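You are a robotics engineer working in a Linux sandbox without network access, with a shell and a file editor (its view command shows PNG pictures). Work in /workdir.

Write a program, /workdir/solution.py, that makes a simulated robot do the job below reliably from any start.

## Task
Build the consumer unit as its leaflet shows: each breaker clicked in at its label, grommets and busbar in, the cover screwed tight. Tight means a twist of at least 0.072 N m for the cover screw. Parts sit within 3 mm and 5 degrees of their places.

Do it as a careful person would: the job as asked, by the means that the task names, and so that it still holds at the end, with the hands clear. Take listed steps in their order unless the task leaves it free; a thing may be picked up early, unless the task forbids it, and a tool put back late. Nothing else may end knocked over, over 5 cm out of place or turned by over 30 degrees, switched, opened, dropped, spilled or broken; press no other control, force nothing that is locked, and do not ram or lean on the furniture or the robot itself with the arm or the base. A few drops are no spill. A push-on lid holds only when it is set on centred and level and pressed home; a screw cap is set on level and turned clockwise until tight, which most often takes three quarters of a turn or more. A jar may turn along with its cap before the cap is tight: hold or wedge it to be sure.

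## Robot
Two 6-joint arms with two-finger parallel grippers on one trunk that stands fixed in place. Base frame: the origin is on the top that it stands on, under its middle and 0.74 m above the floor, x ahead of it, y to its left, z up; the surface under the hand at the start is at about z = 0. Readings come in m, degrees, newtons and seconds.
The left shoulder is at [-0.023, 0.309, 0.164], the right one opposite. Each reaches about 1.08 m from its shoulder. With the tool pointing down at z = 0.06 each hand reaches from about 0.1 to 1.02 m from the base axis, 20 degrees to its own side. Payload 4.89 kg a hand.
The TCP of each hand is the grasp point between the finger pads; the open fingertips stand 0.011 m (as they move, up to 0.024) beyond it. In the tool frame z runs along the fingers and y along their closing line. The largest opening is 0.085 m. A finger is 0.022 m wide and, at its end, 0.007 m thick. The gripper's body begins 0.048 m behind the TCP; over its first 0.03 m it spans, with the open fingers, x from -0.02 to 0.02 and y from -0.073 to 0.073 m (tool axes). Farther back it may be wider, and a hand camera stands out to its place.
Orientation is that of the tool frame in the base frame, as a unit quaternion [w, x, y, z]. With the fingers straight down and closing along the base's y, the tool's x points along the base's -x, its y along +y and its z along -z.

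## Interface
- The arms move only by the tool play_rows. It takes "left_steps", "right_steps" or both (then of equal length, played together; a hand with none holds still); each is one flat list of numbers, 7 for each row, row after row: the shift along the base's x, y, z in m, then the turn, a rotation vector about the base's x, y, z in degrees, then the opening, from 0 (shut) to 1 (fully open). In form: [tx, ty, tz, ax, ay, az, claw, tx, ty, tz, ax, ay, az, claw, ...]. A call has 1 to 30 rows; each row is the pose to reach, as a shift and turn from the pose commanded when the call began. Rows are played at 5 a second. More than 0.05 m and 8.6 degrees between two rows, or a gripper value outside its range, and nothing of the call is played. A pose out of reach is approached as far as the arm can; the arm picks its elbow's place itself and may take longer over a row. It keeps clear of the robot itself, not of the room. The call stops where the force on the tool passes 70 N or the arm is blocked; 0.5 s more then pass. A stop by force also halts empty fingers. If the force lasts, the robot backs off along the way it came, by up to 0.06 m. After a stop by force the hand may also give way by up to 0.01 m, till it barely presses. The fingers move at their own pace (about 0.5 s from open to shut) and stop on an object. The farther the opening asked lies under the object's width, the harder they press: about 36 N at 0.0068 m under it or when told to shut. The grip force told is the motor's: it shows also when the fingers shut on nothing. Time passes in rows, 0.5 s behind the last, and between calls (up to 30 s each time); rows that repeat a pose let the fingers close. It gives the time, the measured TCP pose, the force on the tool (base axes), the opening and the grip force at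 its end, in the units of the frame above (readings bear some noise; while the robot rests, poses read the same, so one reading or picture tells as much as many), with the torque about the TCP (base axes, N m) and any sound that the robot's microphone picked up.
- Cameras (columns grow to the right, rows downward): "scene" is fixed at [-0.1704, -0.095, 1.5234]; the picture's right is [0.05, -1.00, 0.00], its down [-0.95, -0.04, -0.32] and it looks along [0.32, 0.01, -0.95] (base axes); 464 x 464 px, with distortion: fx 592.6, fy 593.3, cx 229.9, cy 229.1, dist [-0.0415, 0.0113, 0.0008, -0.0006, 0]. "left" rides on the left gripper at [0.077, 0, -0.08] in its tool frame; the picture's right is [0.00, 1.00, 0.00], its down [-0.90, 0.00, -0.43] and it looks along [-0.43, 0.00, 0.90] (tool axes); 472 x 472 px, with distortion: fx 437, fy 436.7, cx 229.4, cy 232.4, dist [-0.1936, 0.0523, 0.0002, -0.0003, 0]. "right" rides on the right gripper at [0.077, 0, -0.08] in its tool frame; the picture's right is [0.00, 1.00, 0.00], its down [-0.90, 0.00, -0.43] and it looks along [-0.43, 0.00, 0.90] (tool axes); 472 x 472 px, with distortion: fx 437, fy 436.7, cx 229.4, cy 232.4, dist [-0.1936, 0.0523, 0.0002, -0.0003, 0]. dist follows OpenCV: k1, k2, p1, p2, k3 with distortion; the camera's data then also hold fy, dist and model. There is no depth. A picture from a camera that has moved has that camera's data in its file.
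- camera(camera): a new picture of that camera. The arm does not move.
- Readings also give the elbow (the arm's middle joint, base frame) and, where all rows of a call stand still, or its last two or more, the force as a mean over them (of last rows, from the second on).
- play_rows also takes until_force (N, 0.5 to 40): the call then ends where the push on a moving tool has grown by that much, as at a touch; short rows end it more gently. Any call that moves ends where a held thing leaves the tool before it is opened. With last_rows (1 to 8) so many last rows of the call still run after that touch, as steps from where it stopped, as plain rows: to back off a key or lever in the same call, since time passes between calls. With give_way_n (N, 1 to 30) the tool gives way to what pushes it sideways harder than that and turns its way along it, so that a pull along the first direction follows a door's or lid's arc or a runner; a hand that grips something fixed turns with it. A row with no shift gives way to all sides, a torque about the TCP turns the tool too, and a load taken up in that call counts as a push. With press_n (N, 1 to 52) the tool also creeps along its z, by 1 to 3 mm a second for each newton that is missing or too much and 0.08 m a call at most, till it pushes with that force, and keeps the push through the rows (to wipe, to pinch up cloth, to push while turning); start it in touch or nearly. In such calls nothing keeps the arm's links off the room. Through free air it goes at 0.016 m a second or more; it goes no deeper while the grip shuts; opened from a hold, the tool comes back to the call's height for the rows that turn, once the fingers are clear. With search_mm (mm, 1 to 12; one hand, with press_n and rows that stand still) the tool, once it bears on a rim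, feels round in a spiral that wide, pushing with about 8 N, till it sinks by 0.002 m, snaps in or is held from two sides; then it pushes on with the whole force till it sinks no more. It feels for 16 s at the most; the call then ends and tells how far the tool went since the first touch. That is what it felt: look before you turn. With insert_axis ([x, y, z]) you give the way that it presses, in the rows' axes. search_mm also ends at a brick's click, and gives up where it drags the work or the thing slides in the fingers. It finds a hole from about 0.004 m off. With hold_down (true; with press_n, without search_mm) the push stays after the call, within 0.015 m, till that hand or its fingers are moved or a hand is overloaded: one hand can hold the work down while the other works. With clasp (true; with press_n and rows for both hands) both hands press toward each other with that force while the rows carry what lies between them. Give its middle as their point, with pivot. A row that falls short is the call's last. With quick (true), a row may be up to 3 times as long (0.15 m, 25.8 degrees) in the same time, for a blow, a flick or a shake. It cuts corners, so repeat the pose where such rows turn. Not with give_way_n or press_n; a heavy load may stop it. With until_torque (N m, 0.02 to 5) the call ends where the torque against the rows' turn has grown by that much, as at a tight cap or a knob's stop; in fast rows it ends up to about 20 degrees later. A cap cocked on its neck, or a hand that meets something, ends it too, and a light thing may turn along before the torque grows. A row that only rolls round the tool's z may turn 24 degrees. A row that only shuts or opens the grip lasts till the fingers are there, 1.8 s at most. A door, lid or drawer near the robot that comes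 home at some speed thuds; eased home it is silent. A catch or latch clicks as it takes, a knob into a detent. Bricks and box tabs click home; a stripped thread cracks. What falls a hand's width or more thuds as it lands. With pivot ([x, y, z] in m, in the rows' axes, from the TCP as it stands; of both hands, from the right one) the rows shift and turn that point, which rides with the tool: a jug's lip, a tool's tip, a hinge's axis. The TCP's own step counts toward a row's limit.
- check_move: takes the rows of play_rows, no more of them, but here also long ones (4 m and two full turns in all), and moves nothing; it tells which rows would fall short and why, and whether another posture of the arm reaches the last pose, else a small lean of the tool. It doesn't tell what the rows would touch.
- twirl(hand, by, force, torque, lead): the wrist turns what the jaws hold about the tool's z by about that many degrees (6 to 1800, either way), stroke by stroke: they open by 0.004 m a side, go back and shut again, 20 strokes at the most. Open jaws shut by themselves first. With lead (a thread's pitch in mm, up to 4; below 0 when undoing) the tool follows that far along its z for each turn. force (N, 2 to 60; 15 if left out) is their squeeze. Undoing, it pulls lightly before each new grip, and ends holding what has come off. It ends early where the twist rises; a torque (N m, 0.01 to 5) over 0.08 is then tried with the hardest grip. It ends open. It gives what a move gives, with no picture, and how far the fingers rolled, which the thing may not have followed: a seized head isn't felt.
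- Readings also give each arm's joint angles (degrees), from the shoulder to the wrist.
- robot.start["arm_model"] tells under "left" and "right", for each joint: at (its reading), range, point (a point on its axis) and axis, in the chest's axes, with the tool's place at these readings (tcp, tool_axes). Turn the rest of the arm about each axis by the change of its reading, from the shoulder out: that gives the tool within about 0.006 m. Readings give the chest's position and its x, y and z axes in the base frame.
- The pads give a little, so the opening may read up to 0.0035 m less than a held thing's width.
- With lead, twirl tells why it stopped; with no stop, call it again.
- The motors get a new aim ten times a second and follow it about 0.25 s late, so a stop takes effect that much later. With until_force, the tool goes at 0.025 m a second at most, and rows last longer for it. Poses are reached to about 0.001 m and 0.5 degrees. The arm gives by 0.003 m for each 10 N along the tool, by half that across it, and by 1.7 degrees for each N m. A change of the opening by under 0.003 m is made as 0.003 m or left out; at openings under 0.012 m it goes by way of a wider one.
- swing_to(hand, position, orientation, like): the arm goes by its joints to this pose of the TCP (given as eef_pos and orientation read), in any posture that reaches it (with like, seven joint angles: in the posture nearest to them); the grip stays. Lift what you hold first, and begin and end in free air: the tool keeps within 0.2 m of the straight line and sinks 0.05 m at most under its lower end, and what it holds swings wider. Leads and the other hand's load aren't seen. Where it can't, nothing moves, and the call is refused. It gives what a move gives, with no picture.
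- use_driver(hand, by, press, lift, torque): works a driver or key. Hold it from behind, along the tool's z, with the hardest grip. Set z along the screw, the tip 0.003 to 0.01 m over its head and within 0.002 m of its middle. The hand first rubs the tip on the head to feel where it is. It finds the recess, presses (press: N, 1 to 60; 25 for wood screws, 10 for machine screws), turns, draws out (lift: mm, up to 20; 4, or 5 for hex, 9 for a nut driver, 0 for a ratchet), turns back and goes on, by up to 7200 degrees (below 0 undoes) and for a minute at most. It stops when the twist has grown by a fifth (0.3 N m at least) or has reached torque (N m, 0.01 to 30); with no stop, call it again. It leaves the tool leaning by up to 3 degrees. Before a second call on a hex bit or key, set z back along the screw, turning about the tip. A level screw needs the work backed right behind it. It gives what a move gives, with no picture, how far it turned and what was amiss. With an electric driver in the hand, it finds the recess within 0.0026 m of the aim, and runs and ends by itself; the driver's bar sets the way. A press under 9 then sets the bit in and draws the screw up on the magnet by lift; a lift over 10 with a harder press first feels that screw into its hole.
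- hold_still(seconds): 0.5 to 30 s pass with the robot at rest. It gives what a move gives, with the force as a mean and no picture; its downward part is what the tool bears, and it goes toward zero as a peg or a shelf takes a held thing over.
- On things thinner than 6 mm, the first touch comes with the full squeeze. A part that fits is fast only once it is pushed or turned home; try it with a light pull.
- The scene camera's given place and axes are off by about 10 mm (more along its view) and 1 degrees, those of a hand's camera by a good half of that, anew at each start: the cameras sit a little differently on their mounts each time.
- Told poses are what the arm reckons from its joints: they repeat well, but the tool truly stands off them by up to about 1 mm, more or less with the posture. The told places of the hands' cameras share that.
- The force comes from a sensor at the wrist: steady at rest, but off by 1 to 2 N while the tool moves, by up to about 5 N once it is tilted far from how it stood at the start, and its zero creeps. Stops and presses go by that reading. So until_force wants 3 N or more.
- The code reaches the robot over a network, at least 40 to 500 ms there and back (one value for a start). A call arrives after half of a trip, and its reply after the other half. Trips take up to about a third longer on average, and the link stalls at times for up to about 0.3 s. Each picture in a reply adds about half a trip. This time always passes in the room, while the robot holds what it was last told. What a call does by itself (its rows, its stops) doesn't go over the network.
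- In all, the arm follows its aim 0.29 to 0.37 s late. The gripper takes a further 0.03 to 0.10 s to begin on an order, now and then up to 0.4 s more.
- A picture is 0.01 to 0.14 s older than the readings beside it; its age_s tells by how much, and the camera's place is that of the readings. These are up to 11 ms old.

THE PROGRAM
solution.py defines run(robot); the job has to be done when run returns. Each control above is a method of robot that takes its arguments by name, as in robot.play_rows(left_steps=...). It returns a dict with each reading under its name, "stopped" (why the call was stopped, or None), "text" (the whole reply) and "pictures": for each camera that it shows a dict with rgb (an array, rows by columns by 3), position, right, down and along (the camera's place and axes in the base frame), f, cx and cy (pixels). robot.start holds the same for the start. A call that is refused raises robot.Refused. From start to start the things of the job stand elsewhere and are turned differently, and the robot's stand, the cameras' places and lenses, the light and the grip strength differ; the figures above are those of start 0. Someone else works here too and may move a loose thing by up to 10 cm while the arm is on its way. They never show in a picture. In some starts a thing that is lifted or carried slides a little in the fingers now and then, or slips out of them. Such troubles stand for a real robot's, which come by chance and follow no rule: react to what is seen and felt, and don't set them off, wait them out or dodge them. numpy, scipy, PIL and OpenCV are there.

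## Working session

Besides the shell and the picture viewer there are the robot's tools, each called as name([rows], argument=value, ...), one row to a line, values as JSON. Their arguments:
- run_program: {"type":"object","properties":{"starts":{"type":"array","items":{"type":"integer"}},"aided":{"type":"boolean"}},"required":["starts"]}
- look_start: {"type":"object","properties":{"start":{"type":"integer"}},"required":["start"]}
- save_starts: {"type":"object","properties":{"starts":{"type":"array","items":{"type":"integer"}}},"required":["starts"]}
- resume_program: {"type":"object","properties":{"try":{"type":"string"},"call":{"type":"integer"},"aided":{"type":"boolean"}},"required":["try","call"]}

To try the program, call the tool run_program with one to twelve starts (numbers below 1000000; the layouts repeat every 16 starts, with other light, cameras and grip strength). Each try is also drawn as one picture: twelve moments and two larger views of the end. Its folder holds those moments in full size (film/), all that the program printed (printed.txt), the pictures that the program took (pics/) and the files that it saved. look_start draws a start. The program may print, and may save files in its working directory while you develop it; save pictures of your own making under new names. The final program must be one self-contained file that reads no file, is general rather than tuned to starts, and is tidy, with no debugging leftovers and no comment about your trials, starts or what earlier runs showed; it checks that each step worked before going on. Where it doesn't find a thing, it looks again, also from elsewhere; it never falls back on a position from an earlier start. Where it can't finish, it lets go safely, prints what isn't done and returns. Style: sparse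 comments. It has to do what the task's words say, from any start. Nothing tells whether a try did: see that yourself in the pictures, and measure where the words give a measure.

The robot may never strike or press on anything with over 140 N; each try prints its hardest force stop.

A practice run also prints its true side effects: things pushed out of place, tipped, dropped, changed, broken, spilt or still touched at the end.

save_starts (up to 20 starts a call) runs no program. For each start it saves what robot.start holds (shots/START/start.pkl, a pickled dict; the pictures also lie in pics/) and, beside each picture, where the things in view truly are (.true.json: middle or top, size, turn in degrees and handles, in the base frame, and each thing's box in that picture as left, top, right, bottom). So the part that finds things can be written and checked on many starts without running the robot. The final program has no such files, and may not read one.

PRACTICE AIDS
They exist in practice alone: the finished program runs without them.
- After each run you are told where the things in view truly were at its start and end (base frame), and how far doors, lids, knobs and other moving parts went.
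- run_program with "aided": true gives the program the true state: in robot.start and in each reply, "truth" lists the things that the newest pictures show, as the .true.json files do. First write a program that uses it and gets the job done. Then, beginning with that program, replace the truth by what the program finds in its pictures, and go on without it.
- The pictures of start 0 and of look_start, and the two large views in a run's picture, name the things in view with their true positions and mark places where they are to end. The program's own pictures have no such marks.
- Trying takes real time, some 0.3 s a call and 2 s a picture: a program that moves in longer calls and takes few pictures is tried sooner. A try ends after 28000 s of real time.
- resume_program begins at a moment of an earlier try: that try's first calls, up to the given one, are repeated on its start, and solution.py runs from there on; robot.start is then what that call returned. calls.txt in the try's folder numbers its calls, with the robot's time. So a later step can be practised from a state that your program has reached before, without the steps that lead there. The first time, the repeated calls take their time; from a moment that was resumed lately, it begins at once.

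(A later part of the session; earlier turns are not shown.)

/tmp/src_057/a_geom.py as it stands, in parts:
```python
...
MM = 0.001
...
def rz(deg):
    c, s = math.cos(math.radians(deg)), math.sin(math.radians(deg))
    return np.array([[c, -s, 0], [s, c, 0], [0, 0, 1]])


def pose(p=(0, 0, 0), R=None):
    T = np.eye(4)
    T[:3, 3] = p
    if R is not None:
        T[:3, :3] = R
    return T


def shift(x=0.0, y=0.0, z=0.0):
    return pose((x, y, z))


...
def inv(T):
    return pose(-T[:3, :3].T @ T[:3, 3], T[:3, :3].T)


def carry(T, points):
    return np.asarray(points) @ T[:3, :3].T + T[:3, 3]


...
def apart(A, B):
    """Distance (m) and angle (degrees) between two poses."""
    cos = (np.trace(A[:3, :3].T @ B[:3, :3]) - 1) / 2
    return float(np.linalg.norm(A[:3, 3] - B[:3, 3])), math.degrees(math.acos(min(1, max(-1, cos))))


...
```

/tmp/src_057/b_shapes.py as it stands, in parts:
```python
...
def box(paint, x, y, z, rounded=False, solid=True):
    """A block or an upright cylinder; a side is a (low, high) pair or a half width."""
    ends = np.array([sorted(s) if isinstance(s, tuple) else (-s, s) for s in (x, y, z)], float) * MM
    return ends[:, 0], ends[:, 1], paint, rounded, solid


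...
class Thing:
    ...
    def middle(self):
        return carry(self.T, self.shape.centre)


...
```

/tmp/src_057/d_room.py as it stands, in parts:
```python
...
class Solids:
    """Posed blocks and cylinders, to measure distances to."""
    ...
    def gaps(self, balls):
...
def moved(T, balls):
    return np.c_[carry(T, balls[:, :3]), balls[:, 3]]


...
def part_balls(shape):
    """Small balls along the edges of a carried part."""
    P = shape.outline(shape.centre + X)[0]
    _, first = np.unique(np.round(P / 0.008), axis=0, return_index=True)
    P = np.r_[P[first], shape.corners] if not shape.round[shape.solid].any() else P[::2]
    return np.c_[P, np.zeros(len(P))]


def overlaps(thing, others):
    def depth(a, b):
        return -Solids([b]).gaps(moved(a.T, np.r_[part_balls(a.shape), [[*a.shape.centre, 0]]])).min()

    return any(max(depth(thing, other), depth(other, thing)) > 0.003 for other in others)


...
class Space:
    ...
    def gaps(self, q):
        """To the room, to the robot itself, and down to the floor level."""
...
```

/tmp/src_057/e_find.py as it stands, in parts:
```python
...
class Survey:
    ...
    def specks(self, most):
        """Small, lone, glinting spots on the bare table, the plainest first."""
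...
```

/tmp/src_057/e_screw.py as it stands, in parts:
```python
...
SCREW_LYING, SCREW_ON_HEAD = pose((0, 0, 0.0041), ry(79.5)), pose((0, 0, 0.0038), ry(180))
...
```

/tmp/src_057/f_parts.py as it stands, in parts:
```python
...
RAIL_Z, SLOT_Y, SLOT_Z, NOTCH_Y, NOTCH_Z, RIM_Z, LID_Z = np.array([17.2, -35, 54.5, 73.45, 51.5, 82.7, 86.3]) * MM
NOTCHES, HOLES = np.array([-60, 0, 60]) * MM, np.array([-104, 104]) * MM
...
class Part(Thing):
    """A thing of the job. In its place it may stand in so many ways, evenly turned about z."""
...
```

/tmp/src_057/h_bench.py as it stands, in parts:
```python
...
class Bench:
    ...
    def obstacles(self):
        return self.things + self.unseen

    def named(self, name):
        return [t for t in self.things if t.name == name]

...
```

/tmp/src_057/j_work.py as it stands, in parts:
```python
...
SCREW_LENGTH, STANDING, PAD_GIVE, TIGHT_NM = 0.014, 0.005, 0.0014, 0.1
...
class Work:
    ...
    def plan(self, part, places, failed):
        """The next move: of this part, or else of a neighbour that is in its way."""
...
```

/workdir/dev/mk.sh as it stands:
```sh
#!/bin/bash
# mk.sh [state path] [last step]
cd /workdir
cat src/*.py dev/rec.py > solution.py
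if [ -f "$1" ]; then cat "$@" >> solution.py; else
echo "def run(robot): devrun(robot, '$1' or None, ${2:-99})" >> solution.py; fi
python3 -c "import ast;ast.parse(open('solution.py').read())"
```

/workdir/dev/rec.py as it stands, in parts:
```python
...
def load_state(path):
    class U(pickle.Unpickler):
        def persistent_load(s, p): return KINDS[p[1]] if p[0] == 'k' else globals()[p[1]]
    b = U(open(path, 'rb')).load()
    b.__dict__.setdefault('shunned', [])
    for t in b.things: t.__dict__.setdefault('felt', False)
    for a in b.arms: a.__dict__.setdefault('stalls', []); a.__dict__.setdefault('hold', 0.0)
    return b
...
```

```bash
cd /workdir; cat src/g_arm.py src/d_room.py
```

```text
# ---------------------------------------------------------------- moving and looking

class Trouble(Exception):
    """A step didn't work out."""


class Stalled(Trouble):
    """An arm didn't get where it was sent."""


class Astray(Trouble):
    """A part isn't where it was thought to be."""


class Proud(Astray):
    """A grommet stands as high in its notch as it would upside down."""


PARKED = np.array([100.0, -25, 70, 45, 90, 0])
CAMERA_LEAN, EMPTY = 25.5, 0.003


class Arm:
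    def __init__(self, bench, name):
        start = bench.robot.start
        self.bench, self.name = bench, name
        self.chain = Chain(start["arm_model"][name], np.array(start["chest position"]))
        self.read(start)
        self.opening = min(self.gap, FULL_GAP)
        self.mount, self.load, self.box, self.way_out = np.eye(4), None, None, None
        self.hold, self.heard, self.stalls = 0.0, "", []
        self.lens = inv(self.T) @ View(start["pictures"][name], self.mount).told

    def read(self, reply):
        w, x, y, z = reply[self.name + "_orientation"]
        self.T = pose(reply[self.name + "_eef_pos"], Rotation.from_quat([x, y, z, w]).as_matrix())
        self.q = np.delete(np.array(reply[self.name + "_joint angles"], float), 2)
        self.gap, self.force = reply[self.name + "_finger_gap"], np.array(reply[self.name + "_ft_force"])

    @property
    def other(self):
        return next(arm for arm in self.bench.arms if arm is not self)

    @property
    def parked(self):
        return effort(self.q, PARKED) < 0.03

    @property
    def held(self):
        return self.T @ self.load.T

    def call(self, tool, **arguments):
        reply = getattr(self.bench.robot, tool)(**arguments)
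        for arm in self.bench.arms:
            arm.read(reply)
        self.heard += str(reply.get("heard", ""))
        if self.load and self.gap < max(self.hold - 0.005, EMPTY):
            raise Astray(f"the {self.load.name} slipped")
        return reply

    def rows(self, poses):
        claw = min(1.0, self.opening / FULL_GAP)
        return {self.name + "_steps": [float(v) for T in poses for v in (
            *(T[:3, 3] - self.T[:3, 3]), *np.degrees(rotvec(T[:3, :3] @ self.T[:3, :3].T)), claw)]}

    def play(self, poses, **options):
        """Plays TCP poses as rows, till they end or one call is stopped; gives the last reply."""
        while True:
            n = next((k for k, T in enumerate(poses[:30]) if apart(self.T, T)[1] > 165), 30)
            part, poses = poses[:n], poses[n:]
            reply = self.call("play_rows", **self.rows(part), **options)
            if "blocked" in str(reply["stopped"]):
                self.stalls.append(self.q)
                raise Stalled(f"the {self.name} arm is blocked")
            if reply["stopped"] or not poses or apart(self.T, part[-1])[0] > 0.008:
                return reply

    def arrive(self, poses, within):
        """Checks that the last of the poses is reached; else notes the posture ahead as one to shun."""
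        misses = np.array([apart(self.T, T) for T in poses]) / [within, 3]
        if misses[-1].max() > 1:
            ahead = self.chain.ik(poses[min(misses.sum(1).argmin() + 1, len(poses) - 1)], margin=0)
            note("STALL", self.q, ahead if ahead is not None else "")
            self.stalls += [] if ahead is None else [ahead]
            raise Stalled(f"the {self.name} hand fell short")

    def follow(self, poses, **options):
        if stopped := self.play(poses + poses[-1:], **options)["stopped"]:
            raise Trouble(stopped)
        self.arrive(poses, 0.008)

    def straight(self, T, step=0.01):
        self.follow(line(self.T, T, step), until_force=20)

    def withdraw(self):
        """Gets out by the way that was planned, or else straight up; tells whether it did."""
        for T in (self.way_out, shift(z=0.08) @ self.T):
            if self.way_out is not None and not self.play(line(self.T, T, 0.01), until_force=30)["stopped"]:
                self.way_out = None
        return self.way_out is None

    def touch(self, T, force=5, step=0.005):
        """Goes straight toward T; tells whether something was met on the way."""
        poses = line(self.T, T, step)
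        met = bool(self.play(poses + [T], until_force=force)["stopped"])
        if not met:
            self.arrive(poses, 0.004)
        return met

    def settle(self, T):
        """Comes down to T till it is met closely: the joints stick, but alike each time."""
        for _ in range(4):
            self.follow(line(self.T, shift(z=0.006) @ T, 0.01) + [shift(z=z) @ T for z in (0.008, 0.004, 0)])
            if np.linalg.norm((self.T - T)[:2, 3]) < 0.00025:
                break

    def press(self, force, **options):
        """Pushes down with this force, and eases off again."""
        before = self.force[2]
        self.play([self.T] * 8, press_n=force, insert_axis=[0, 0, -1], **options)
        self.play([shift(z=0.00034 * max(0, self.force[2] - before)) @ self.T] * 2)

    def grip(self, opening):
        self.opening = opening
        return self.play([self.T] * 3)

    def space(self, gap=None, load=None, without=(), floor=0.0, other=None):
        things = [t for t in self.bench.obstacles() if t not in without]
        balls = None if load is None else moved(load.T, part_balls(load.shape))
        other = arm_things(self.other.chain, PARKED if other is None else other)
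        return Space(self.chain, things, other, self.stalls, self.gap if gap is None else gap, balls, floor)

    def way_to(self, q):
        """The postures, a row apart, of a free way above all that may stand on the table."""
        gap = self.gap if self.load else max(self.gap, self.opening)
        space = self.space(gap, self.load, floor=self.bench.floor, other=self.other.q)
        way = route(space, self.q, q, WAY_MARGINS) or route(space, self.q, q, WAY_MARGINS / 3)
        if way is None:
            raise Stalled(f"there is no free way for the {self.name} arm")
        postures, ticks = [], np.linspace(0, 1, 41)
        for a, b in zip(way, way[1:]):
            fine = [self.chain.fk(a + (b - a) * t) for t in ticks]
            steps = np.array([apart(A, B) for A, B in zip(fine, fine[1:])]) / [0.04, 7.5]
            along = np.r_[0, np.cumsum(steps.max(1) + 1e-9)]
            postures += [a + (b - a) * t for t in np.interp(np.linspace(0, along[-1], math.ceil(along[-1]) + 1), along, ticks)]
        return np.array(postures[1:])

    def travel(self, q):
        """Goes to a posture; where the arm won't go on, it backs off and goes round."""
        if q is None:
            raise Trouble(f"the place is out of the {self.name} arm's reach")
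        if self.way_out is not None and apart(self.T, self.way_out)[0] > 0.008:
            self.straight(self.way_out)
        self.way_out = None
        if q is not PARKED and not self.other.parked:
            self.other.travel(PARKED)
        for _ in range(5):
            way = self.way_to(q)
            with contextlib.suppress(Stalled):
                return self.follow([self.chain.fk(posture) for posture in way])
            left = effort(self.q, q)
            self.play(line(self.T, self.chain.fk(way[max(effort(way, self.q).argmin() - 2, 0)])))
            if left < 0.05:
                break
        raise Stalled(f"the {self.name} arm doesn't get through")

    def screens(self, q, other):
        return arm_things(self.chain, q)[:5] + arm_things(self.other.chain, other) + MAST

    def look(self):
        picture = self.bench.robot.camera(camera=self.name)["pictures"][self.name]
        fingers = Thing("fingers", finger_shape(self.gap), self.T)
        return View(picture, self.mount, [fingers] + self.screens(self.q, self.other.q))

    def outlook(self, target, distance, angles, others=()):
        """The handiest posture for a view of target, of these (heading, lean, cost); None if there is none."""
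        options, space = [], self.space(floor=self.bench.floor)
        for yaw, lean, cost in angles:
            R = rz(yaw) @ ry(CAMERA_LEAN - lean) @ DOWN
            T = pose(target - distance * R @ self.lens[:3, 2] - R @ self.lens[:3, 3], R)
            T[2, 3] = max(T[2, 3], self.bench.floor + 0.026)
            q = self.chain.ik(T, margin=8)
            if q is not None:
                options.append((cost + effort(q, self.q), q, carry(T, self.lens[:3, 3])))
        for _, q, eye in sorted(options, key=lambda o: o[0]):
            if (space.gaps(q) >= WAY_MARGINS).all() and in_sight(eye, target[None], [*self.screens(q, PARKED), *others])[0]:
                return q
        return None

    def look_at(self, target, distance, angles, others=()):
        for _ in range(3):
            q = self.outlook(np.asarray(target, float), distance, angles, others)
            if q is None:
                break
            self.opening = FULL_GAP
            with contextlib.suppress(Stalled):
                self.travel(q)
                return self.look()
        return None


def angles(leans, yaws=range(-180, 180, 15)):
    """Camera headings and leans; each later lean is less welcome."""
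    return [(yaw, lean, 0.4 * k) for k, lean in enumerate(leans) for yaw in yaws]


# ---------------------------------------------------------------- clearances

class Solids:
    """Posed blocks and cylinders, to measure distances to."""

    def __init__(self, things):
        rows = [(t.T[:3, :3], carry(t.T, t.shape.mid[k]), t.shape.half[k], t.shape.round[k])
                for t in things for k in np.flatnonzero(t.shape.solid)]
        R, mid, self.half, self.round = (np.array(c) for c in zip(*rows))
        self.axes = np.concatenate(R, 1)
        self.offset = np.einsum("mij,mi->mj", R, mid).ravel()

    def gaps(self, balls):
        d = np.abs(balls[:, :3] @ self.axes - self.offset).reshape(len(balls), -1, 3)
        d[:, self.round, 0] = np.hypot(d[:, self.round, 0], d[:, self.round, 1])
        d[:, self.round, 1] = 0
        d -= self.half
        out = np.maximum(d, 0)
        return (np.sqrt((out * out).sum(-1)) + np.minimum(d.max(-1), 0)).min(1) - balls[:, 3]


def moved(T, balls):
    return np.c_[carry(T, balls[:, :3]), balls[:, 3]]


@functools.lru_cache(256)
def hand_balls(gap):
    """Balls that fill the gripper in the tool frame; the bulky ones have some room to spare."""
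    tip, g = tip_reach(gap) / MM, gap / 2 / MM
    balls = [(0, 0, -105, 42), (0, 0, -140, 45), (83, 0, -92, 23), (58, 0, -103, 12),
             (-43, 0, -81, 21), (-43, 0, -99, 21), (0, 0, -67, 22)]
    for s in (-1, 1):
        balls += [(x, s * (g + 3.6), tip - z, 3.6) for x in (-7.4, 0, 7.4) for z in (3.6, 11, 18, 26, 34)]
        balls += [(x, s * (g + y), tip, 0) for x in (-11, 11) for y in (0, 7.2)]
        balls += [(0, s * (g + 7), tip - z, 7.5) for z in (13, 22, 31)]
        balls += [(x, s * (g + y), tip - z, 10) for x in (-10, 10) for y, z in ((8, 49), (20, 48))]
        balls += [(x, s * (g + 8 - t * (g - 5)), tip - 49 - t * (tip + 32), 9) for x in (-11, 11) for t in (0.25, 0.5)]
        balls += [(0, s * 24, -72, 23), (0, s * 56, -68, 18), (0, s * (36 + 0.6 * g), tip - 66, 17)]
    return np.array(balls) * MM


@functools.lru_cache(256)
def jaw_balls(width, opening):
    """Points in the room that the pads sweep as they shut, and in the middle of that between them."""
    ys = np.arange(MM - opening / 2, opening / 2, MM)
    return np.array([(s * (0.008 if abs(y) > width / 2 + MM else 0.003), y, tip_reach(width) - z, 0)
                     for s in (-1, 1) for y in ys for z in (0.003, 0.018, 0.033)])


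@functools.lru_cache(64)
def part_balls(shape):
    """Small balls along the edges of a carried part."""
    P = shape.outline(shape.centre + X)[0]
    _, first = np.unique(np.round(P / 0.008), axis=0, return_index=True)
    P = np.r_[P[first], shape.corners] if not shape.round[shape.solid].any() else P[::2]
    return np.c_[P, np.zeros(len(P))]


def overlaps(thing, others):
    def depth(a, b):
        return -Solids([b]).gaps(moved(a.T, np.r_[part_balls(a.shape), [[*a.shape.centre, 0]]])).min()

    return any(max(depth(thing, other), depth(other, thing)) > 0.003 for other in others)


def finger_shape(gap):
    tip, g = tip_reach(gap) / MM, gap / 2 / MM
    pieces = []
    for s in (-1, 1):
        pieces += [box("black", 11.8, (s * (g - 0.7), s * (g + 8.5)), (tip - 39, tip + 0.8)),
                   box("black", 9, (s * g, s * (g + 15)), (tip - 39, tip - 3)),
                   box("black", 20, (s * (g - 2), s * (g + 32)), (-70, tip - 34))]
    return Shape(pieces, 1000)


def tube(r, length):
    return Shape([rod("grey", 0, 0, r, (0, length))], 1000)


FLANGE = tube(76, 30)
FOOT = Shape([rod("grey", 0, 0, 76, (0, 95), solid=False), rod("grey", 0, 0, 77, (37, 95)), rod("grey", 0, 0, 62, (37, 232))], 1000)
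HOUSING, UPPER_TUBE, ELBOW, FORE_TUBE = tube(63, 150), tube(52, 425), tube(60, 270), tube(44, 392)
WRIST_TUBE, KNUCKLE = tube(42, 250), tube(42, 160)
GRIPPER = Shape([rod("grey", 0, 0, 42, (-300, -78)), box("grey", 21, 74, (-90, 25)),
                 box("grey", (-57, 102), 20, (-112, -70))], 1000)
MAST = [Thing("mast", Shape([rod("grey", 0, 0, 48, (0, 80)), box("grey", (-100, 68), 28, (80, 104))], 1000), pose()),
        Thing("mast", Shape([rod("grey", 0, 0, 18, (0, 700)), rod("grey", 0, 0, 110, (700, 1100))], 1000), pose((0, 0, 0.1), ry(-14)))]
SELF_MARGIN = 0.016


def arm_things(chain, q):
    """The links, from the base to the hand."""
    T, side, shoulder, elbow, wrist, out = chain.frames(q)
    across = aiming(side, Z)
    links = [(FOOT, pose(chain.base)), (HOUSING, pose(shoulder + 0.062 * side, across)),
             (UPPER_TUBE, pose(shoulder + 0.138 * side, aiming(elbow - shoulder, side))),
             (FORE_TUBE, pose(elbow + 0.007 * side, aiming(wrist - elbow, side))),
             (ELBOW, pose(elbow - 0.058 * side, across)), (WRIST_TUBE, pose(wrist - 0.06 * side, across)),
             (KNUCKLE, pose(wrist + SIDE * side - 0.055 * out, aiming(out, side))), (GRIPPER, T)]
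    return [Thing("arm", shape, place) for shape, place in links]


def arm_balls(chain, q):
    """The tool pose, and balls along the upper arm, the forearm and the wrist."""
    T, side, shoulder, elbow, wrist, out = chain.frames(q)
    knuckle, top = wrist + SIDE * side, T[:3, 3] - HAND * T[:3, 2]

    def row(a, b, n, r):
        return np.c_[a + np.linspace(0, 1, n)[:, None] * (b - a), np.full(n, r)]

    heel = shoulder - 0.03 * unit(elbow - shoulder)
    upper = [row(shoulder + 0.1 * side, shoulder + 0.175 * side, 3, 0.066), row(heel + 0.138 * side, elbow + 0.138 * side, 9, 0.062),
             row(elbow - 0.02 * side, elbow + 0.17 * side, 4, 0.07)]
    fore = row(elbow, wrist, 9, 0.052)
    joints = [row(wrist - 0.025 * side, knuckle, 5, 0.05), row(knuckle - 0.025 * out, top, 4, 0.05),
              row(top - 0.025 * T[:3, 2], top + 0.07 * T[:3, 2], 4, 0.05)]
    return T, np.concatenate(upper), fore, np.concatenate(joints)


class Space:
    """Tells how clear of the room and of the robot a posture of one arm is."""

    def __init__(self, chain, things, other_arm, stalls, gap, load=None, floor=0.0):
        self.chain, self.stalls, self.floor = chain, stalls, floor
        self.room, self.robot = Solids(things), Solids(other_arm + MAST)
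        self.hand = hand_balls(gap) if load is None else np.r_[hand_balls(gap), load]
        self.knuckles = (np.abs(self.hand[:, 1]) > gap / 2 + 0.012) & (self.hand[:, 3] > 0.009)

    def of_hand(self, T):
        return self.room.gaps(moved(T, self.hand)).min()

    def gaps(self, q):
        """To the room, to the robot itself, and down to the floor level."""
        T, upper, fore, wrist = arm_balls(self.chain, q)
        hand, own = moved(T, self.hand), arm_things(self.chain, q)
        balls = np.r_[hand, wrist, fore, upper]
        bulk = np.where(balls[:, 3] > 0.015, 0.007, 0)
        bulk[:len(hand)] -= 0.011 * self.knuckles
        n, m = len(hand) + len(wrist), len(balls) - len(upper)
        robot = min((self.robot.gaps(balls) + bulk).min(), (Solids(own[:3]).gaps(balls[:n]) + bulk[:n]).min(),
                    Solids(own[3:4]).gaps(hand).min() + 0.007)
        robot = min([robot - SELF_MARGIN] + [effort(q, stall) - 0.04 for stall in self.stalls])
        balls[len(hand):len(hand) + 5, 3] += 0.014
        balls[n:m, 3] += 0.014
        room = self.room.gaps(balls)
        room[m:] *= 6  # the upper arm's way is known closely, and it can't be lifted
        return np.array([room.min(), robot, (balls[:m, 2] - balls[:m, 3]).min() - self.floor])


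LEVERS = np.radians([0.6, 0.6, 0.5, 0.3, 0.27, 0.12])
WAY_MARGINS = np.array([0.018, 0.008, 0.0])


def effort(a, b):
    """Roughly how far the hand goes between two postures."""
    return np.linalg.norm((a - b) * LEVERS, axis=-1)


def route(space, start, goal, margins, rounds=500):
    """Postures that lead from start to goal; near its ends the way may be as tight as they are."""
    ends = [(q, np.minimum(space.gaps(q) - 0.001, margins)) for q in (start, goal)]

    def fits(q):
        need = np.min([margins] + [gaps + 0.2 * max(0, effort(q, end) - 0.15) for end, gaps in ends], 0)
        return (space.gaps(q) >= need).all()

    def free(a, b):
        n = math.ceil(effort(a, b) / 0.02)
        return all(fits(a + (b - a) * k / n) for k in sorted(range(1, n + 1), key=lambda k: -(k & -k)))

    def shorten(way):
        if len(way) < 3:
            return way
        far = next(k for k in range(len(way) - 1, 0, -1) if k == 1 or free(way[0], way[k]))
        return way[:1] + shorten(way[far:])

    if free(start, goal):
        return [start, goal]
    for rise in (0.04, 0.1, 0.2):
        way = [start, *(space.chain.ik(shift(z=rise) @ space.chain.fk(q)) for q in (start, goal)), goal]
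        if all(q is not None for q in way) and all(free(a, b) for a, b in zip(way, way[1:])):
            return shorten(way)
    rng, trees = np.random.default_rng(1), [[[start]], [[goal]]]
    for k in range(rounds):
        aim = start + rng.random(6) * (goal - start) + rng.normal(size=6) * (15 + k / 8) * [1, 0.6, 0.8, 0.8, 0.6, 1.5]
        aim = np.clip(aim, space.chain.limits[:, 0] + 5, space.chain.limits[:, 1] - 5)
        aim[4] = np.clip(aim[4], 8, 165)
        for side, longest in ((k % 2, 0.25), (1 - k % 2, np.inf)):
            branch = min(trees[side], key=lambda way: effort(way[-1], aim))
            aim = branch[-1] + (aim - branch[-1]) * min(1, longest / max(effort(branch[-1], aim), 1e-9))
            if not free(branch[-1], aim):
                break
            trees[side].append(branch + [aim])
        else:
            return shorten(trees[0][-1] + trees[1][-1][-2::-1])
    return None
```

```bash
cd /workdir; head -20 dev/t_det.py; head -30 dev/ins.py; for l in $(seq 0 15); do for d in runs/05[1-7]_start*; do s=${d##*start}; if [ $((s%16)) = $l ] && ls $d/state_15* >/dev/null 2>&1 && ls $d/state_00* >/dev/null 2>&1; then echo -n "$l:${d##*/} "; fi; done; done; df -h /workdir | tail -1
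```

```text
from replay import *
import json
def truth(s):
    seen={}
    for f in glob.glob(f'/workdir/shots/{s}/pics/*.true.json'):
        for t in json.load(open(f))['things']: seen[(t['name'],tuple(t.get('centre',[])))]=t
    return [t for t in seen.values() if 'centre' in t and 'way bar' not in t['name'] and 'shaft' not in t['name']]
def setup(s):
    b,vs=views_of(f'00[78]_start{s}')
    for a,(m,T) in zip(b.arms,pickle.load(open(f'/workdir/dev/cal_{s}.pkl','rb'))): a.mount[:]=m; a.box=T
    return b,vs
def resting(shape,R,lift=0.0):
    return pose((0,0,lift-(shape.corners@R[2]).min()),R)
if __name__=='__main__':
  for s in map(int,sys.argv[1:]):
    b,vs=setup(s); t=time.time(); y0=b.arms[0].box[1,3]
    S=Survey(vs,(-0.06,y0-0.58),(0.7,y0+0.58)); tr=truth(s)
    B1,B2=breaker_shape(1,None),breaker_shape(2,None); I=np.eye(3)
    for name,sh,rest,n in [('leaf',LEAFLET,pose((0,0,.005),rx(55)),3),('cover',COVER,shift(z=.006),3),('rack',RACK,pose(),3),('holder',HOLDER,pose(),3),('block',BLOCK,pose(),3),
        ('B1',B1,pose(),10),('B2',B2,pose(),4),('B2ly',B2,resting(B2,ry(90)),4),('grom',GROMMET,pose(),8),('bus',BUSBAR,pose(),4),('busly',BUSBAR,resting(BUSBAR,rx(90)),4)]:
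from t_det import *
def run_views(d,state='survey'):
    b=load_state(sorted(glob.glob(f'/workdir/runs/{d}/state_{state}_*.pkl'))[0]); b2,vs=views_of(d)
    for a,a2 in zip(b.arms,b2.arms): a2.mount[:]=a.mount; a2.box=a.box
    return b,{v.call:v for v in vs}
def rviews(d,state):
    """views of any run (also resumed), with mounts from a saved state; keyed by call number"""
    b=load_state(glob.glob('/workdir/runs/'+state)[0]); recs=records(d); V={}
    try: n0=int(open(glob.glob(f'/workdir/runs/{d}/log.txt')[0]).readline().split()[0])-1
    except Exception: n0=0
    for k,(n,kw,r) in enumerate(recs):
        if 'left_eef_pos' in r:
            for a in b.arms: a.read(r)
        if n=='camera':
            a=b.arms[HANDS.index(kw['camera'])]
            class Rb: camera=staticmethod(lambda camera,r=r:decode(r))
            b.robot=Rb; v=a.look(); v.arm=a; v.call=k+n0; v.tool=a.T; v.gap=a.gap; v.truth=r.get('truth'); V[v.call]=v
    return b,V
def bgr(v,gam=.8): return (255*(np.clip(v.rgb,0,255)[...,::-1]/255)**gam).astype(np.uint8)
0:055_start144 1:057_start145 2:057_start146 3:057_start147 4:057_start148 5:057_start149 6:057_start150 8:057_start152 9:055_start137 10:055_start138 11:055_start139 12:055_start140 13:055_start141 14:055_start142 15:055_start143 /dev/vda        252G   16G   67G  19% /
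```

```bash
cd /workdir; cat > dev/t_mc.py <<'E'
from t_det import *
import random
RUNS='055_start144 057_start145 057_start146 057_start147 057_start148 057_start149 057_start150 057_start151 057_start152 055_start137 055_start138 055_start139 055_start140 055_start141 055_start142 055_start143'.split()
def case(seed):
    rng=np.random.default_rng(seed); run=RUNS[seed%16]; k=int(rng.integers(1,13))
    fs=glob.glob(f'/workdir/runs/{run}/state_{k-1:02d}_*')
    if not fs: return None
    b=load_state(fs[0]); L=b.labels
    for a in b.arms: a.stalls=[]
    if k<=3:
        p=next(t for t in b.named('grommet') if not t.done); places=[shift(x,NOTCH_Y,NOTCH_Z) for x in NOTCHES]
        taken=[inv(b.box.T)@t.T for t in b.named('grommet') if t.done]; places=[q for q in places if all(apart(q,T)[0]>MM for T in taken)]
    elif k<=11: n=list(L)[k-4]; p=b.named(n)[0]; places=[shift(L[n],0,RAIL_Z)]
    else: p=b.named('busbar')[0]; places=[shift(.018,SLOT_Y,SLOT_Z)]
    if carry(p.T,p.shape.corners)[:,2].min()>0.004: return None
    sol=Solids([t for t in b.obstacles()+b.stands if t is not p]); m=p.middle*[1,1,0]
    for _ in range(200):
        a=rng.uniform(0,6.283); d=rng.uniform(.04,.1); yaw=rng.uniform(-100,100) if k<12 else rng.uniform(-20,20)
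        T=pose(m+d*np.array([np.cos(a),np.sin(a),0]),rz(yaw))@pose(-m)@p.T
        if sol.gaps(moved(T,part_balls(p.shape))).min()>0.004 and carry(T,p.shape.corners)[:,0].min()>-0.06 and not overlaps(Thing('',p.shape,T),[t for t in b.obstacles() if t is not p]): p.T=T; return b,p,places,run,k
if __name__=='__main__':
  for seed in range(int(sys.argv[1]),int(sys.argv[2])):
    c=case(seed)
    if not c: continue
    b,p,places,run,k=c; t=time.time(); W=Work(b); w=''; m0=p.middle.round(3).tolist()
    for j in range(6):
        try: th,m=W.plan(p,places,[])
        except Trouble: w+=':NONE'; break
        w+=':'+('' if th is p else '['+th.name[:4]+']')+m.arm.name[0]+('' if m.grip in th.kind.grips else '*')+f'({m.cost:.1f})'
        if m.final: break
        th.T=m.target
    else: w+=':LOOP'
    print(seed,run,k,p.name[:6],m0,w,'%.0f s'%(time.time()-t),flush=True)
E
cd dev; export OMP_NUM_THREADS=1 OPENBLAS_NUM_THREADS=1; (python3 t_mc.py 0 400 > /tmp/mc0.txt 2>&1 &) ; (python3 t_mc.py 400 800 > /tmp/mc1.txt 2>&1 &); sleep 420; wc -l /tmp/mc?.txt; grep -hE "NONE|LOOP|\*|Error|\[[a-z]" /tmp/mc?.txt | head -50
```

```text
  132 /tmp/mc0.txt
   69 /tmp/mc1.txt
  201 total
69 057_start149 1 gromme [0.171, 0.125, 0.015] :[grom]l(1.0):l(1.6) 14 s
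72 057_start152 12 busbar [0.131, -0.001, 0.004] :r*(8.0):r(4.0) 7 s
121 055_start137 4 main s [0.269, -0.325, 0.019] :[sock]r(-0.8):r(1.2):l(-0.1):l(0.2) 36 s
427 055_start139 12 busbar [0.055, 0.039, 0.013] :r*(8.4):r(2.6) 35 s
465 057_start145 4 main s [0.16, -0.498, 0.018] :r*(9.4):r(1.2):l(-0.2):r(0.3) 42 s
```

```bash
cd /workdir; cat src/e_screw.py; grep -n "SCREW" src/b_shapes.py; cat > dev/t_mcs.py <<'E'
from t_det import *
from t_mc import RUNS
def case(seed):
    rng=np.random.default_rng(seed); run=RUNS[seed%16]
    fs=glob.glob(f'/workdir/runs/{run}/state_13_*')
    if not fs: return None
    b=load_state(fs[0])
    for a in b.arms: a.stalls=[]
    m=b.specks[int(rng.integers(2))]*[1,1,0]; p=Part('screw',72)
    sol=Solids(b.obstacles()+b.stands)
    for _ in range(200):
        a=rng.uniform(0,6.283); d=rng.uniform(.04,.1)
        T=pose(m+d*np.array([np.cos(a),np.sin(a),0]),rz(rng.uniform(0,360)))@SCREW_LYING
        if sol.gaps(moved(T,part_balls(p.shape))).min()>0.004 and T[0,3]>-0.055:
            p.T=T; b.things.append(p); return b,p,[shift(x,0,LID_Z+STANDING) for x in HOLES],run,14
if __name__=='__main__':
  for seed in range(int(sys.argv[1]),int(sys.argv[2])):
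    c=case(seed)
    if not c: continue
    b,p,places,run,k=c; t=time.time(); W=Work(b); w=''; m0=p.middle.round(3).tolist()
    near=min([t for t in b.obstacles()+b.stands if t is not p],key=lambda t:Solids([t]).gaps(np.r_[p.middle,0][None])[0]); gap=Solids([near]).gaps(np.r_[p.middle,0][None])[0]
    for j in range(6):
        try: th,m=W.plan(p,places,[])
        except Trouble: w+=':NONE'; break
        w+=':'+m.arm.name[0]+f'({m.cost:.1f})'
        if m.final: break
        th.T=m.target
    else: w+=':LOOP'
    print(seed,run,m0,near.name,round(gap*1000),w,'%.0f s'%(time.time()-t),flush=True)
E
sleep 500;  wc -l /tmp/mc?.txt; grep -hE "NONE|LOOP|Error" /tmp/mc?.txt | head -50
```

```text
# ---------------------------------------------------------------- seeing screws

def screw_outline(T, eye):
    """Points around a screw's silhouette, and the way out at each."""
    sight = unit(carry(inv(T), eye))
    side = unit(np.cross(Z, sight))
    front = np.cross(side, Z) * np.sign(sight[2])
    marks = [(s * r * side + z * Z, s * side) for r, low, high in ((2.25, -13.6, 0), (4.3, 0, 3.8))
             for z in np.arange(low + 0.5, high) for s in (-1, 1)]
    for r, z, way, hidden in ((1.95, -13.8, -1, 0), (3.8, 3.8, 1, 0), (4.3, 0, -1, 2.75)):
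        for t in np.arange(0.4 - r, r, 0.9):
            if abs(t) >= hidden:
                d = math.sqrt(r * r - t * t)
                marks.append((t * side - way * d * front + z * Z, t * abs(sight[2]) * side + way * max(d, 0.2 * r) * Z))
    points, out = np.array(marks).transpose(1, 0, 2)
    return carry(T, points * MM), unit(out) @ T[:3, :3].T


def match_screw(poses, shifts, views, others=()):
    """Of these poses and shifts, the one with the best outline, glints within and calm without; and its score."""
    scores, middle = np.zeros((len(poses), len(shifts))), carry(poses[0], SCREW.centre)
    for view in views:
        light = np.log(view.rgb.mean(2) + 12)
        busy = cv2.GaussianBlur(np.abs(light - cv2.GaussianBlur(light, (0, 0), 1.5)), (0, 0), 0.8)
        chart = np.dstack([cv2.Sobel(light, -1, 1, 0) / 8, cv2.Sobel(light, -1, 0, 1) / 8, busy / (busy + 0.015)])
        slide = (view.project(middle + shifts) - view.project(middle))[:, None]
        scale = view.f[0] * MM / np.linalg.norm(middle - view.T[:3, 3])
        for row, T in zip(scores, poses):
            points, out = screw_outline(T, view.T[:3, 3])
            shown, uv = view.sees(points, others), view.project(points)
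            if shown.sum() >= 12:
                uv, out = uv[shown], unit(view.project(points + 1e-4 * out) - uv)[shown]
                on, within, without = (cv2.remap(chart, np.float32(uv + mm * scale * out + slide), None, cv2.INTER_LINEAR)
                                       for mm in (0, -1.2, 1.8))
                step = np.abs((on[..., :2] * out).sum(-1))
                row += (step / (step + 0.04) + 0.5 * (within[..., 2] - without[..., 2])).sum(1) / (0.3 * len(shown) + 0.7 * len(uv))
    i, k = np.unravel_index(scores.argmax(), scores.shape)
    return pose(shifts[k]) @ poses[i], scores[i, k] / len(views)


def lattice(reach, step):
    ticks = np.arange(-reach, reach + step / 2, step) * MM
    return np.array([(x, y, 0) for x in ticks for y in ticks])


SCREW_LYING, SCREW_ON_HEAD = pose((0, 0, 0.0041), ry(79.5)), pose((0, 0, 0.0038), ry(180))


def loose_screw(near, views, others, reach):
    """The pose and the score of a screw within reach (mm) of a point, on the table or on the cover."""
    def best(rest, yaws):
        rest = shift(z=LID_Z * (near[2] > 0.08)) @ pose(-carry(rest, SCREW.centre) * [1, 1, 0]) @ rest
        T, _ = match_screw([pose(near * [1, 1, 0], rz(a)) @ rest for a in yaws], lattice(reach, 0.6), views, others)
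        middle = carry(T, SCREW.centre)
        return match_screw([pose(middle, rz(a)) @ pose(-middle) @ T for a in np.arange(-9, 10, 1.5)], lattice(1, 0.2), views, others)

    lying, standing = best(SCREW_LYING, range(0, 360, 8)), best(SCREW_ON_HEAD, [0])
    note("   lying", lying[1], "standing", standing[1])
    return standing if standing[1] > lying[1] + 0.05 else lying


def glint_on_cover(T, views):
    """The place of a glinting, untinted thing on the open parts of the cover of the box at T, if there is one."""
    x, y = np.mgrid[-112:113, -71:72]
    grid, charts = carry(T, np.dstack([x * MM, y * MM, np.full(x.shape, LID_Z + 0.002)])), []
    blank = (((np.abs(x) > 93) | (np.abs(y) > 44)) & (np.hypot(np.abs(x) - HOLES[1] / MM, y) > 8)
             & ((y > -47) | (np.abs(x + 78) > -0.6 * (y + 42))))
    for view in views:
        light = np.log(view.sample(view.project(grid)) + 8)
        tint = light[..., 0] - light[..., 2]
        busy = np.abs(light - cv2.GaussianBlur(light, (0, 0), 2))[..., 0] * (tint < np.median(tint) + 0.2)
        charts.append(cv2.GaussianBlur(busy * blank, (0, 0), 3))
    chart = np.median(charts, 0)
    note("dark", chart.max(), x.ravel()[chart.argmax()], y.ravel()[chart.argmax()])
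    return grid[chart == chart.max()][:int(chart.max() > 0.05)]
158:SCREW = Shape([rod("steel", 0, 0, 4.4, (0, 3.8)), rod("steel", 0, 0, 2.3, (-14, 0))], 1.2)
  243 /tmp/mc0.txt
  133 /tmp/mc1.txt
  376 total
```

```bash
pkill -f t_mc.py; cd /workdir/dev; export OMP_NUM_THREADS=1 OPENBLAS_NUM_THREADS=1; (python3 t_mcs.py 0 400 > /tmp/ms0.txt 2>&1 &) ; (python3 t_mcs.py 400 800 > /tmp/ms1.txt 2>&1 &); sleep 540; wc -l /tmp/ms?.txt; grep -hE "NONE|LOOP|Error" /tmp/ms?.txt | head -50; head -20 /tmp/ms0.txt
```

```text
  54 /tmp/ms0.txt
  51 /tmp/ms1.txt
 105 total
0 055_start144 [0.12, 0.277, 0.003] foot 79 :r(0.2):l(1.0) 17 s
1 057_start145 [0.294, 0.251, 0.003] rack 68 :r(1.1) 9 s
2 057_start146 [0.125, 0.264, 0.003] rack 71 :l(0.1):l(1.0) 18 s
3 057_start147 [0.188, 0.357, 0.003] holder 15 :l(-0.1):l(1.0) 12 s
4 057_start148 [0.023, 0.206, 0.003] foot 141 :r(1.1) 7 s
5 057_start149 [0.154, 0.197, 0.003] rack 40 :r(1.1) 8 s
6 057_start150 [0.244, 0.394, 0.003] holder 34 :r(1.1) 5 s
7 057_start151 [0.446, 0.401, 0.003] foreign 71 :l(1.0) 7 s
8 057_start152 [0.143, 0.274, 0.003] rack 52 :r(1.5) 5 s
9 055_start137 [0.244, 0.445, 0.003] holder 33 :r(1.8) 4 s
10 055_start138 [0.026, 0.323, 0.003] foot 27 :l(0.3):l(1.0) 11 s
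11 055_start139 [0.159, 0.285, 0.003] holder 42 :r(1.1) 5 s
12 055_start140 [0.168, 0.193, 0.003] rack 26 :r(0.6):l(1.0) 15 s
13 055_start141 [0.151, 0.171, 0.003] rack 43 :r(1.1) 8 s
14 055_start142 [-0.002, 0.152, 0.003] mast 104 :l(-0.8):r(1.0) 18 s
15 055_start143 [0.121, 0.226, 0.003] rack 73 :r(1.1) 7 s
16 055_start144 [0.092, 0.251, 0.003] foot 96 :l(-0.1):l(1.0) 15 s
17 057_start145 [0.158, 0.285, 0.003] holder 43 :l(-0.1):l(1.0) 16 s
18 057_start146 [0.14, 0.124, 0.003] rack 55 :l(1.0) 9 s
19 057_start147 [0.174, 0.294, 0.003] rack 22 :r(0.4):l(1.0) 13 s
```

```bash
pkill -f "t_mcs.py 400"; cd /workdir; cp solution.py /tmp/final_058.py; dev/mk.sh
```

```text
(no output)
```

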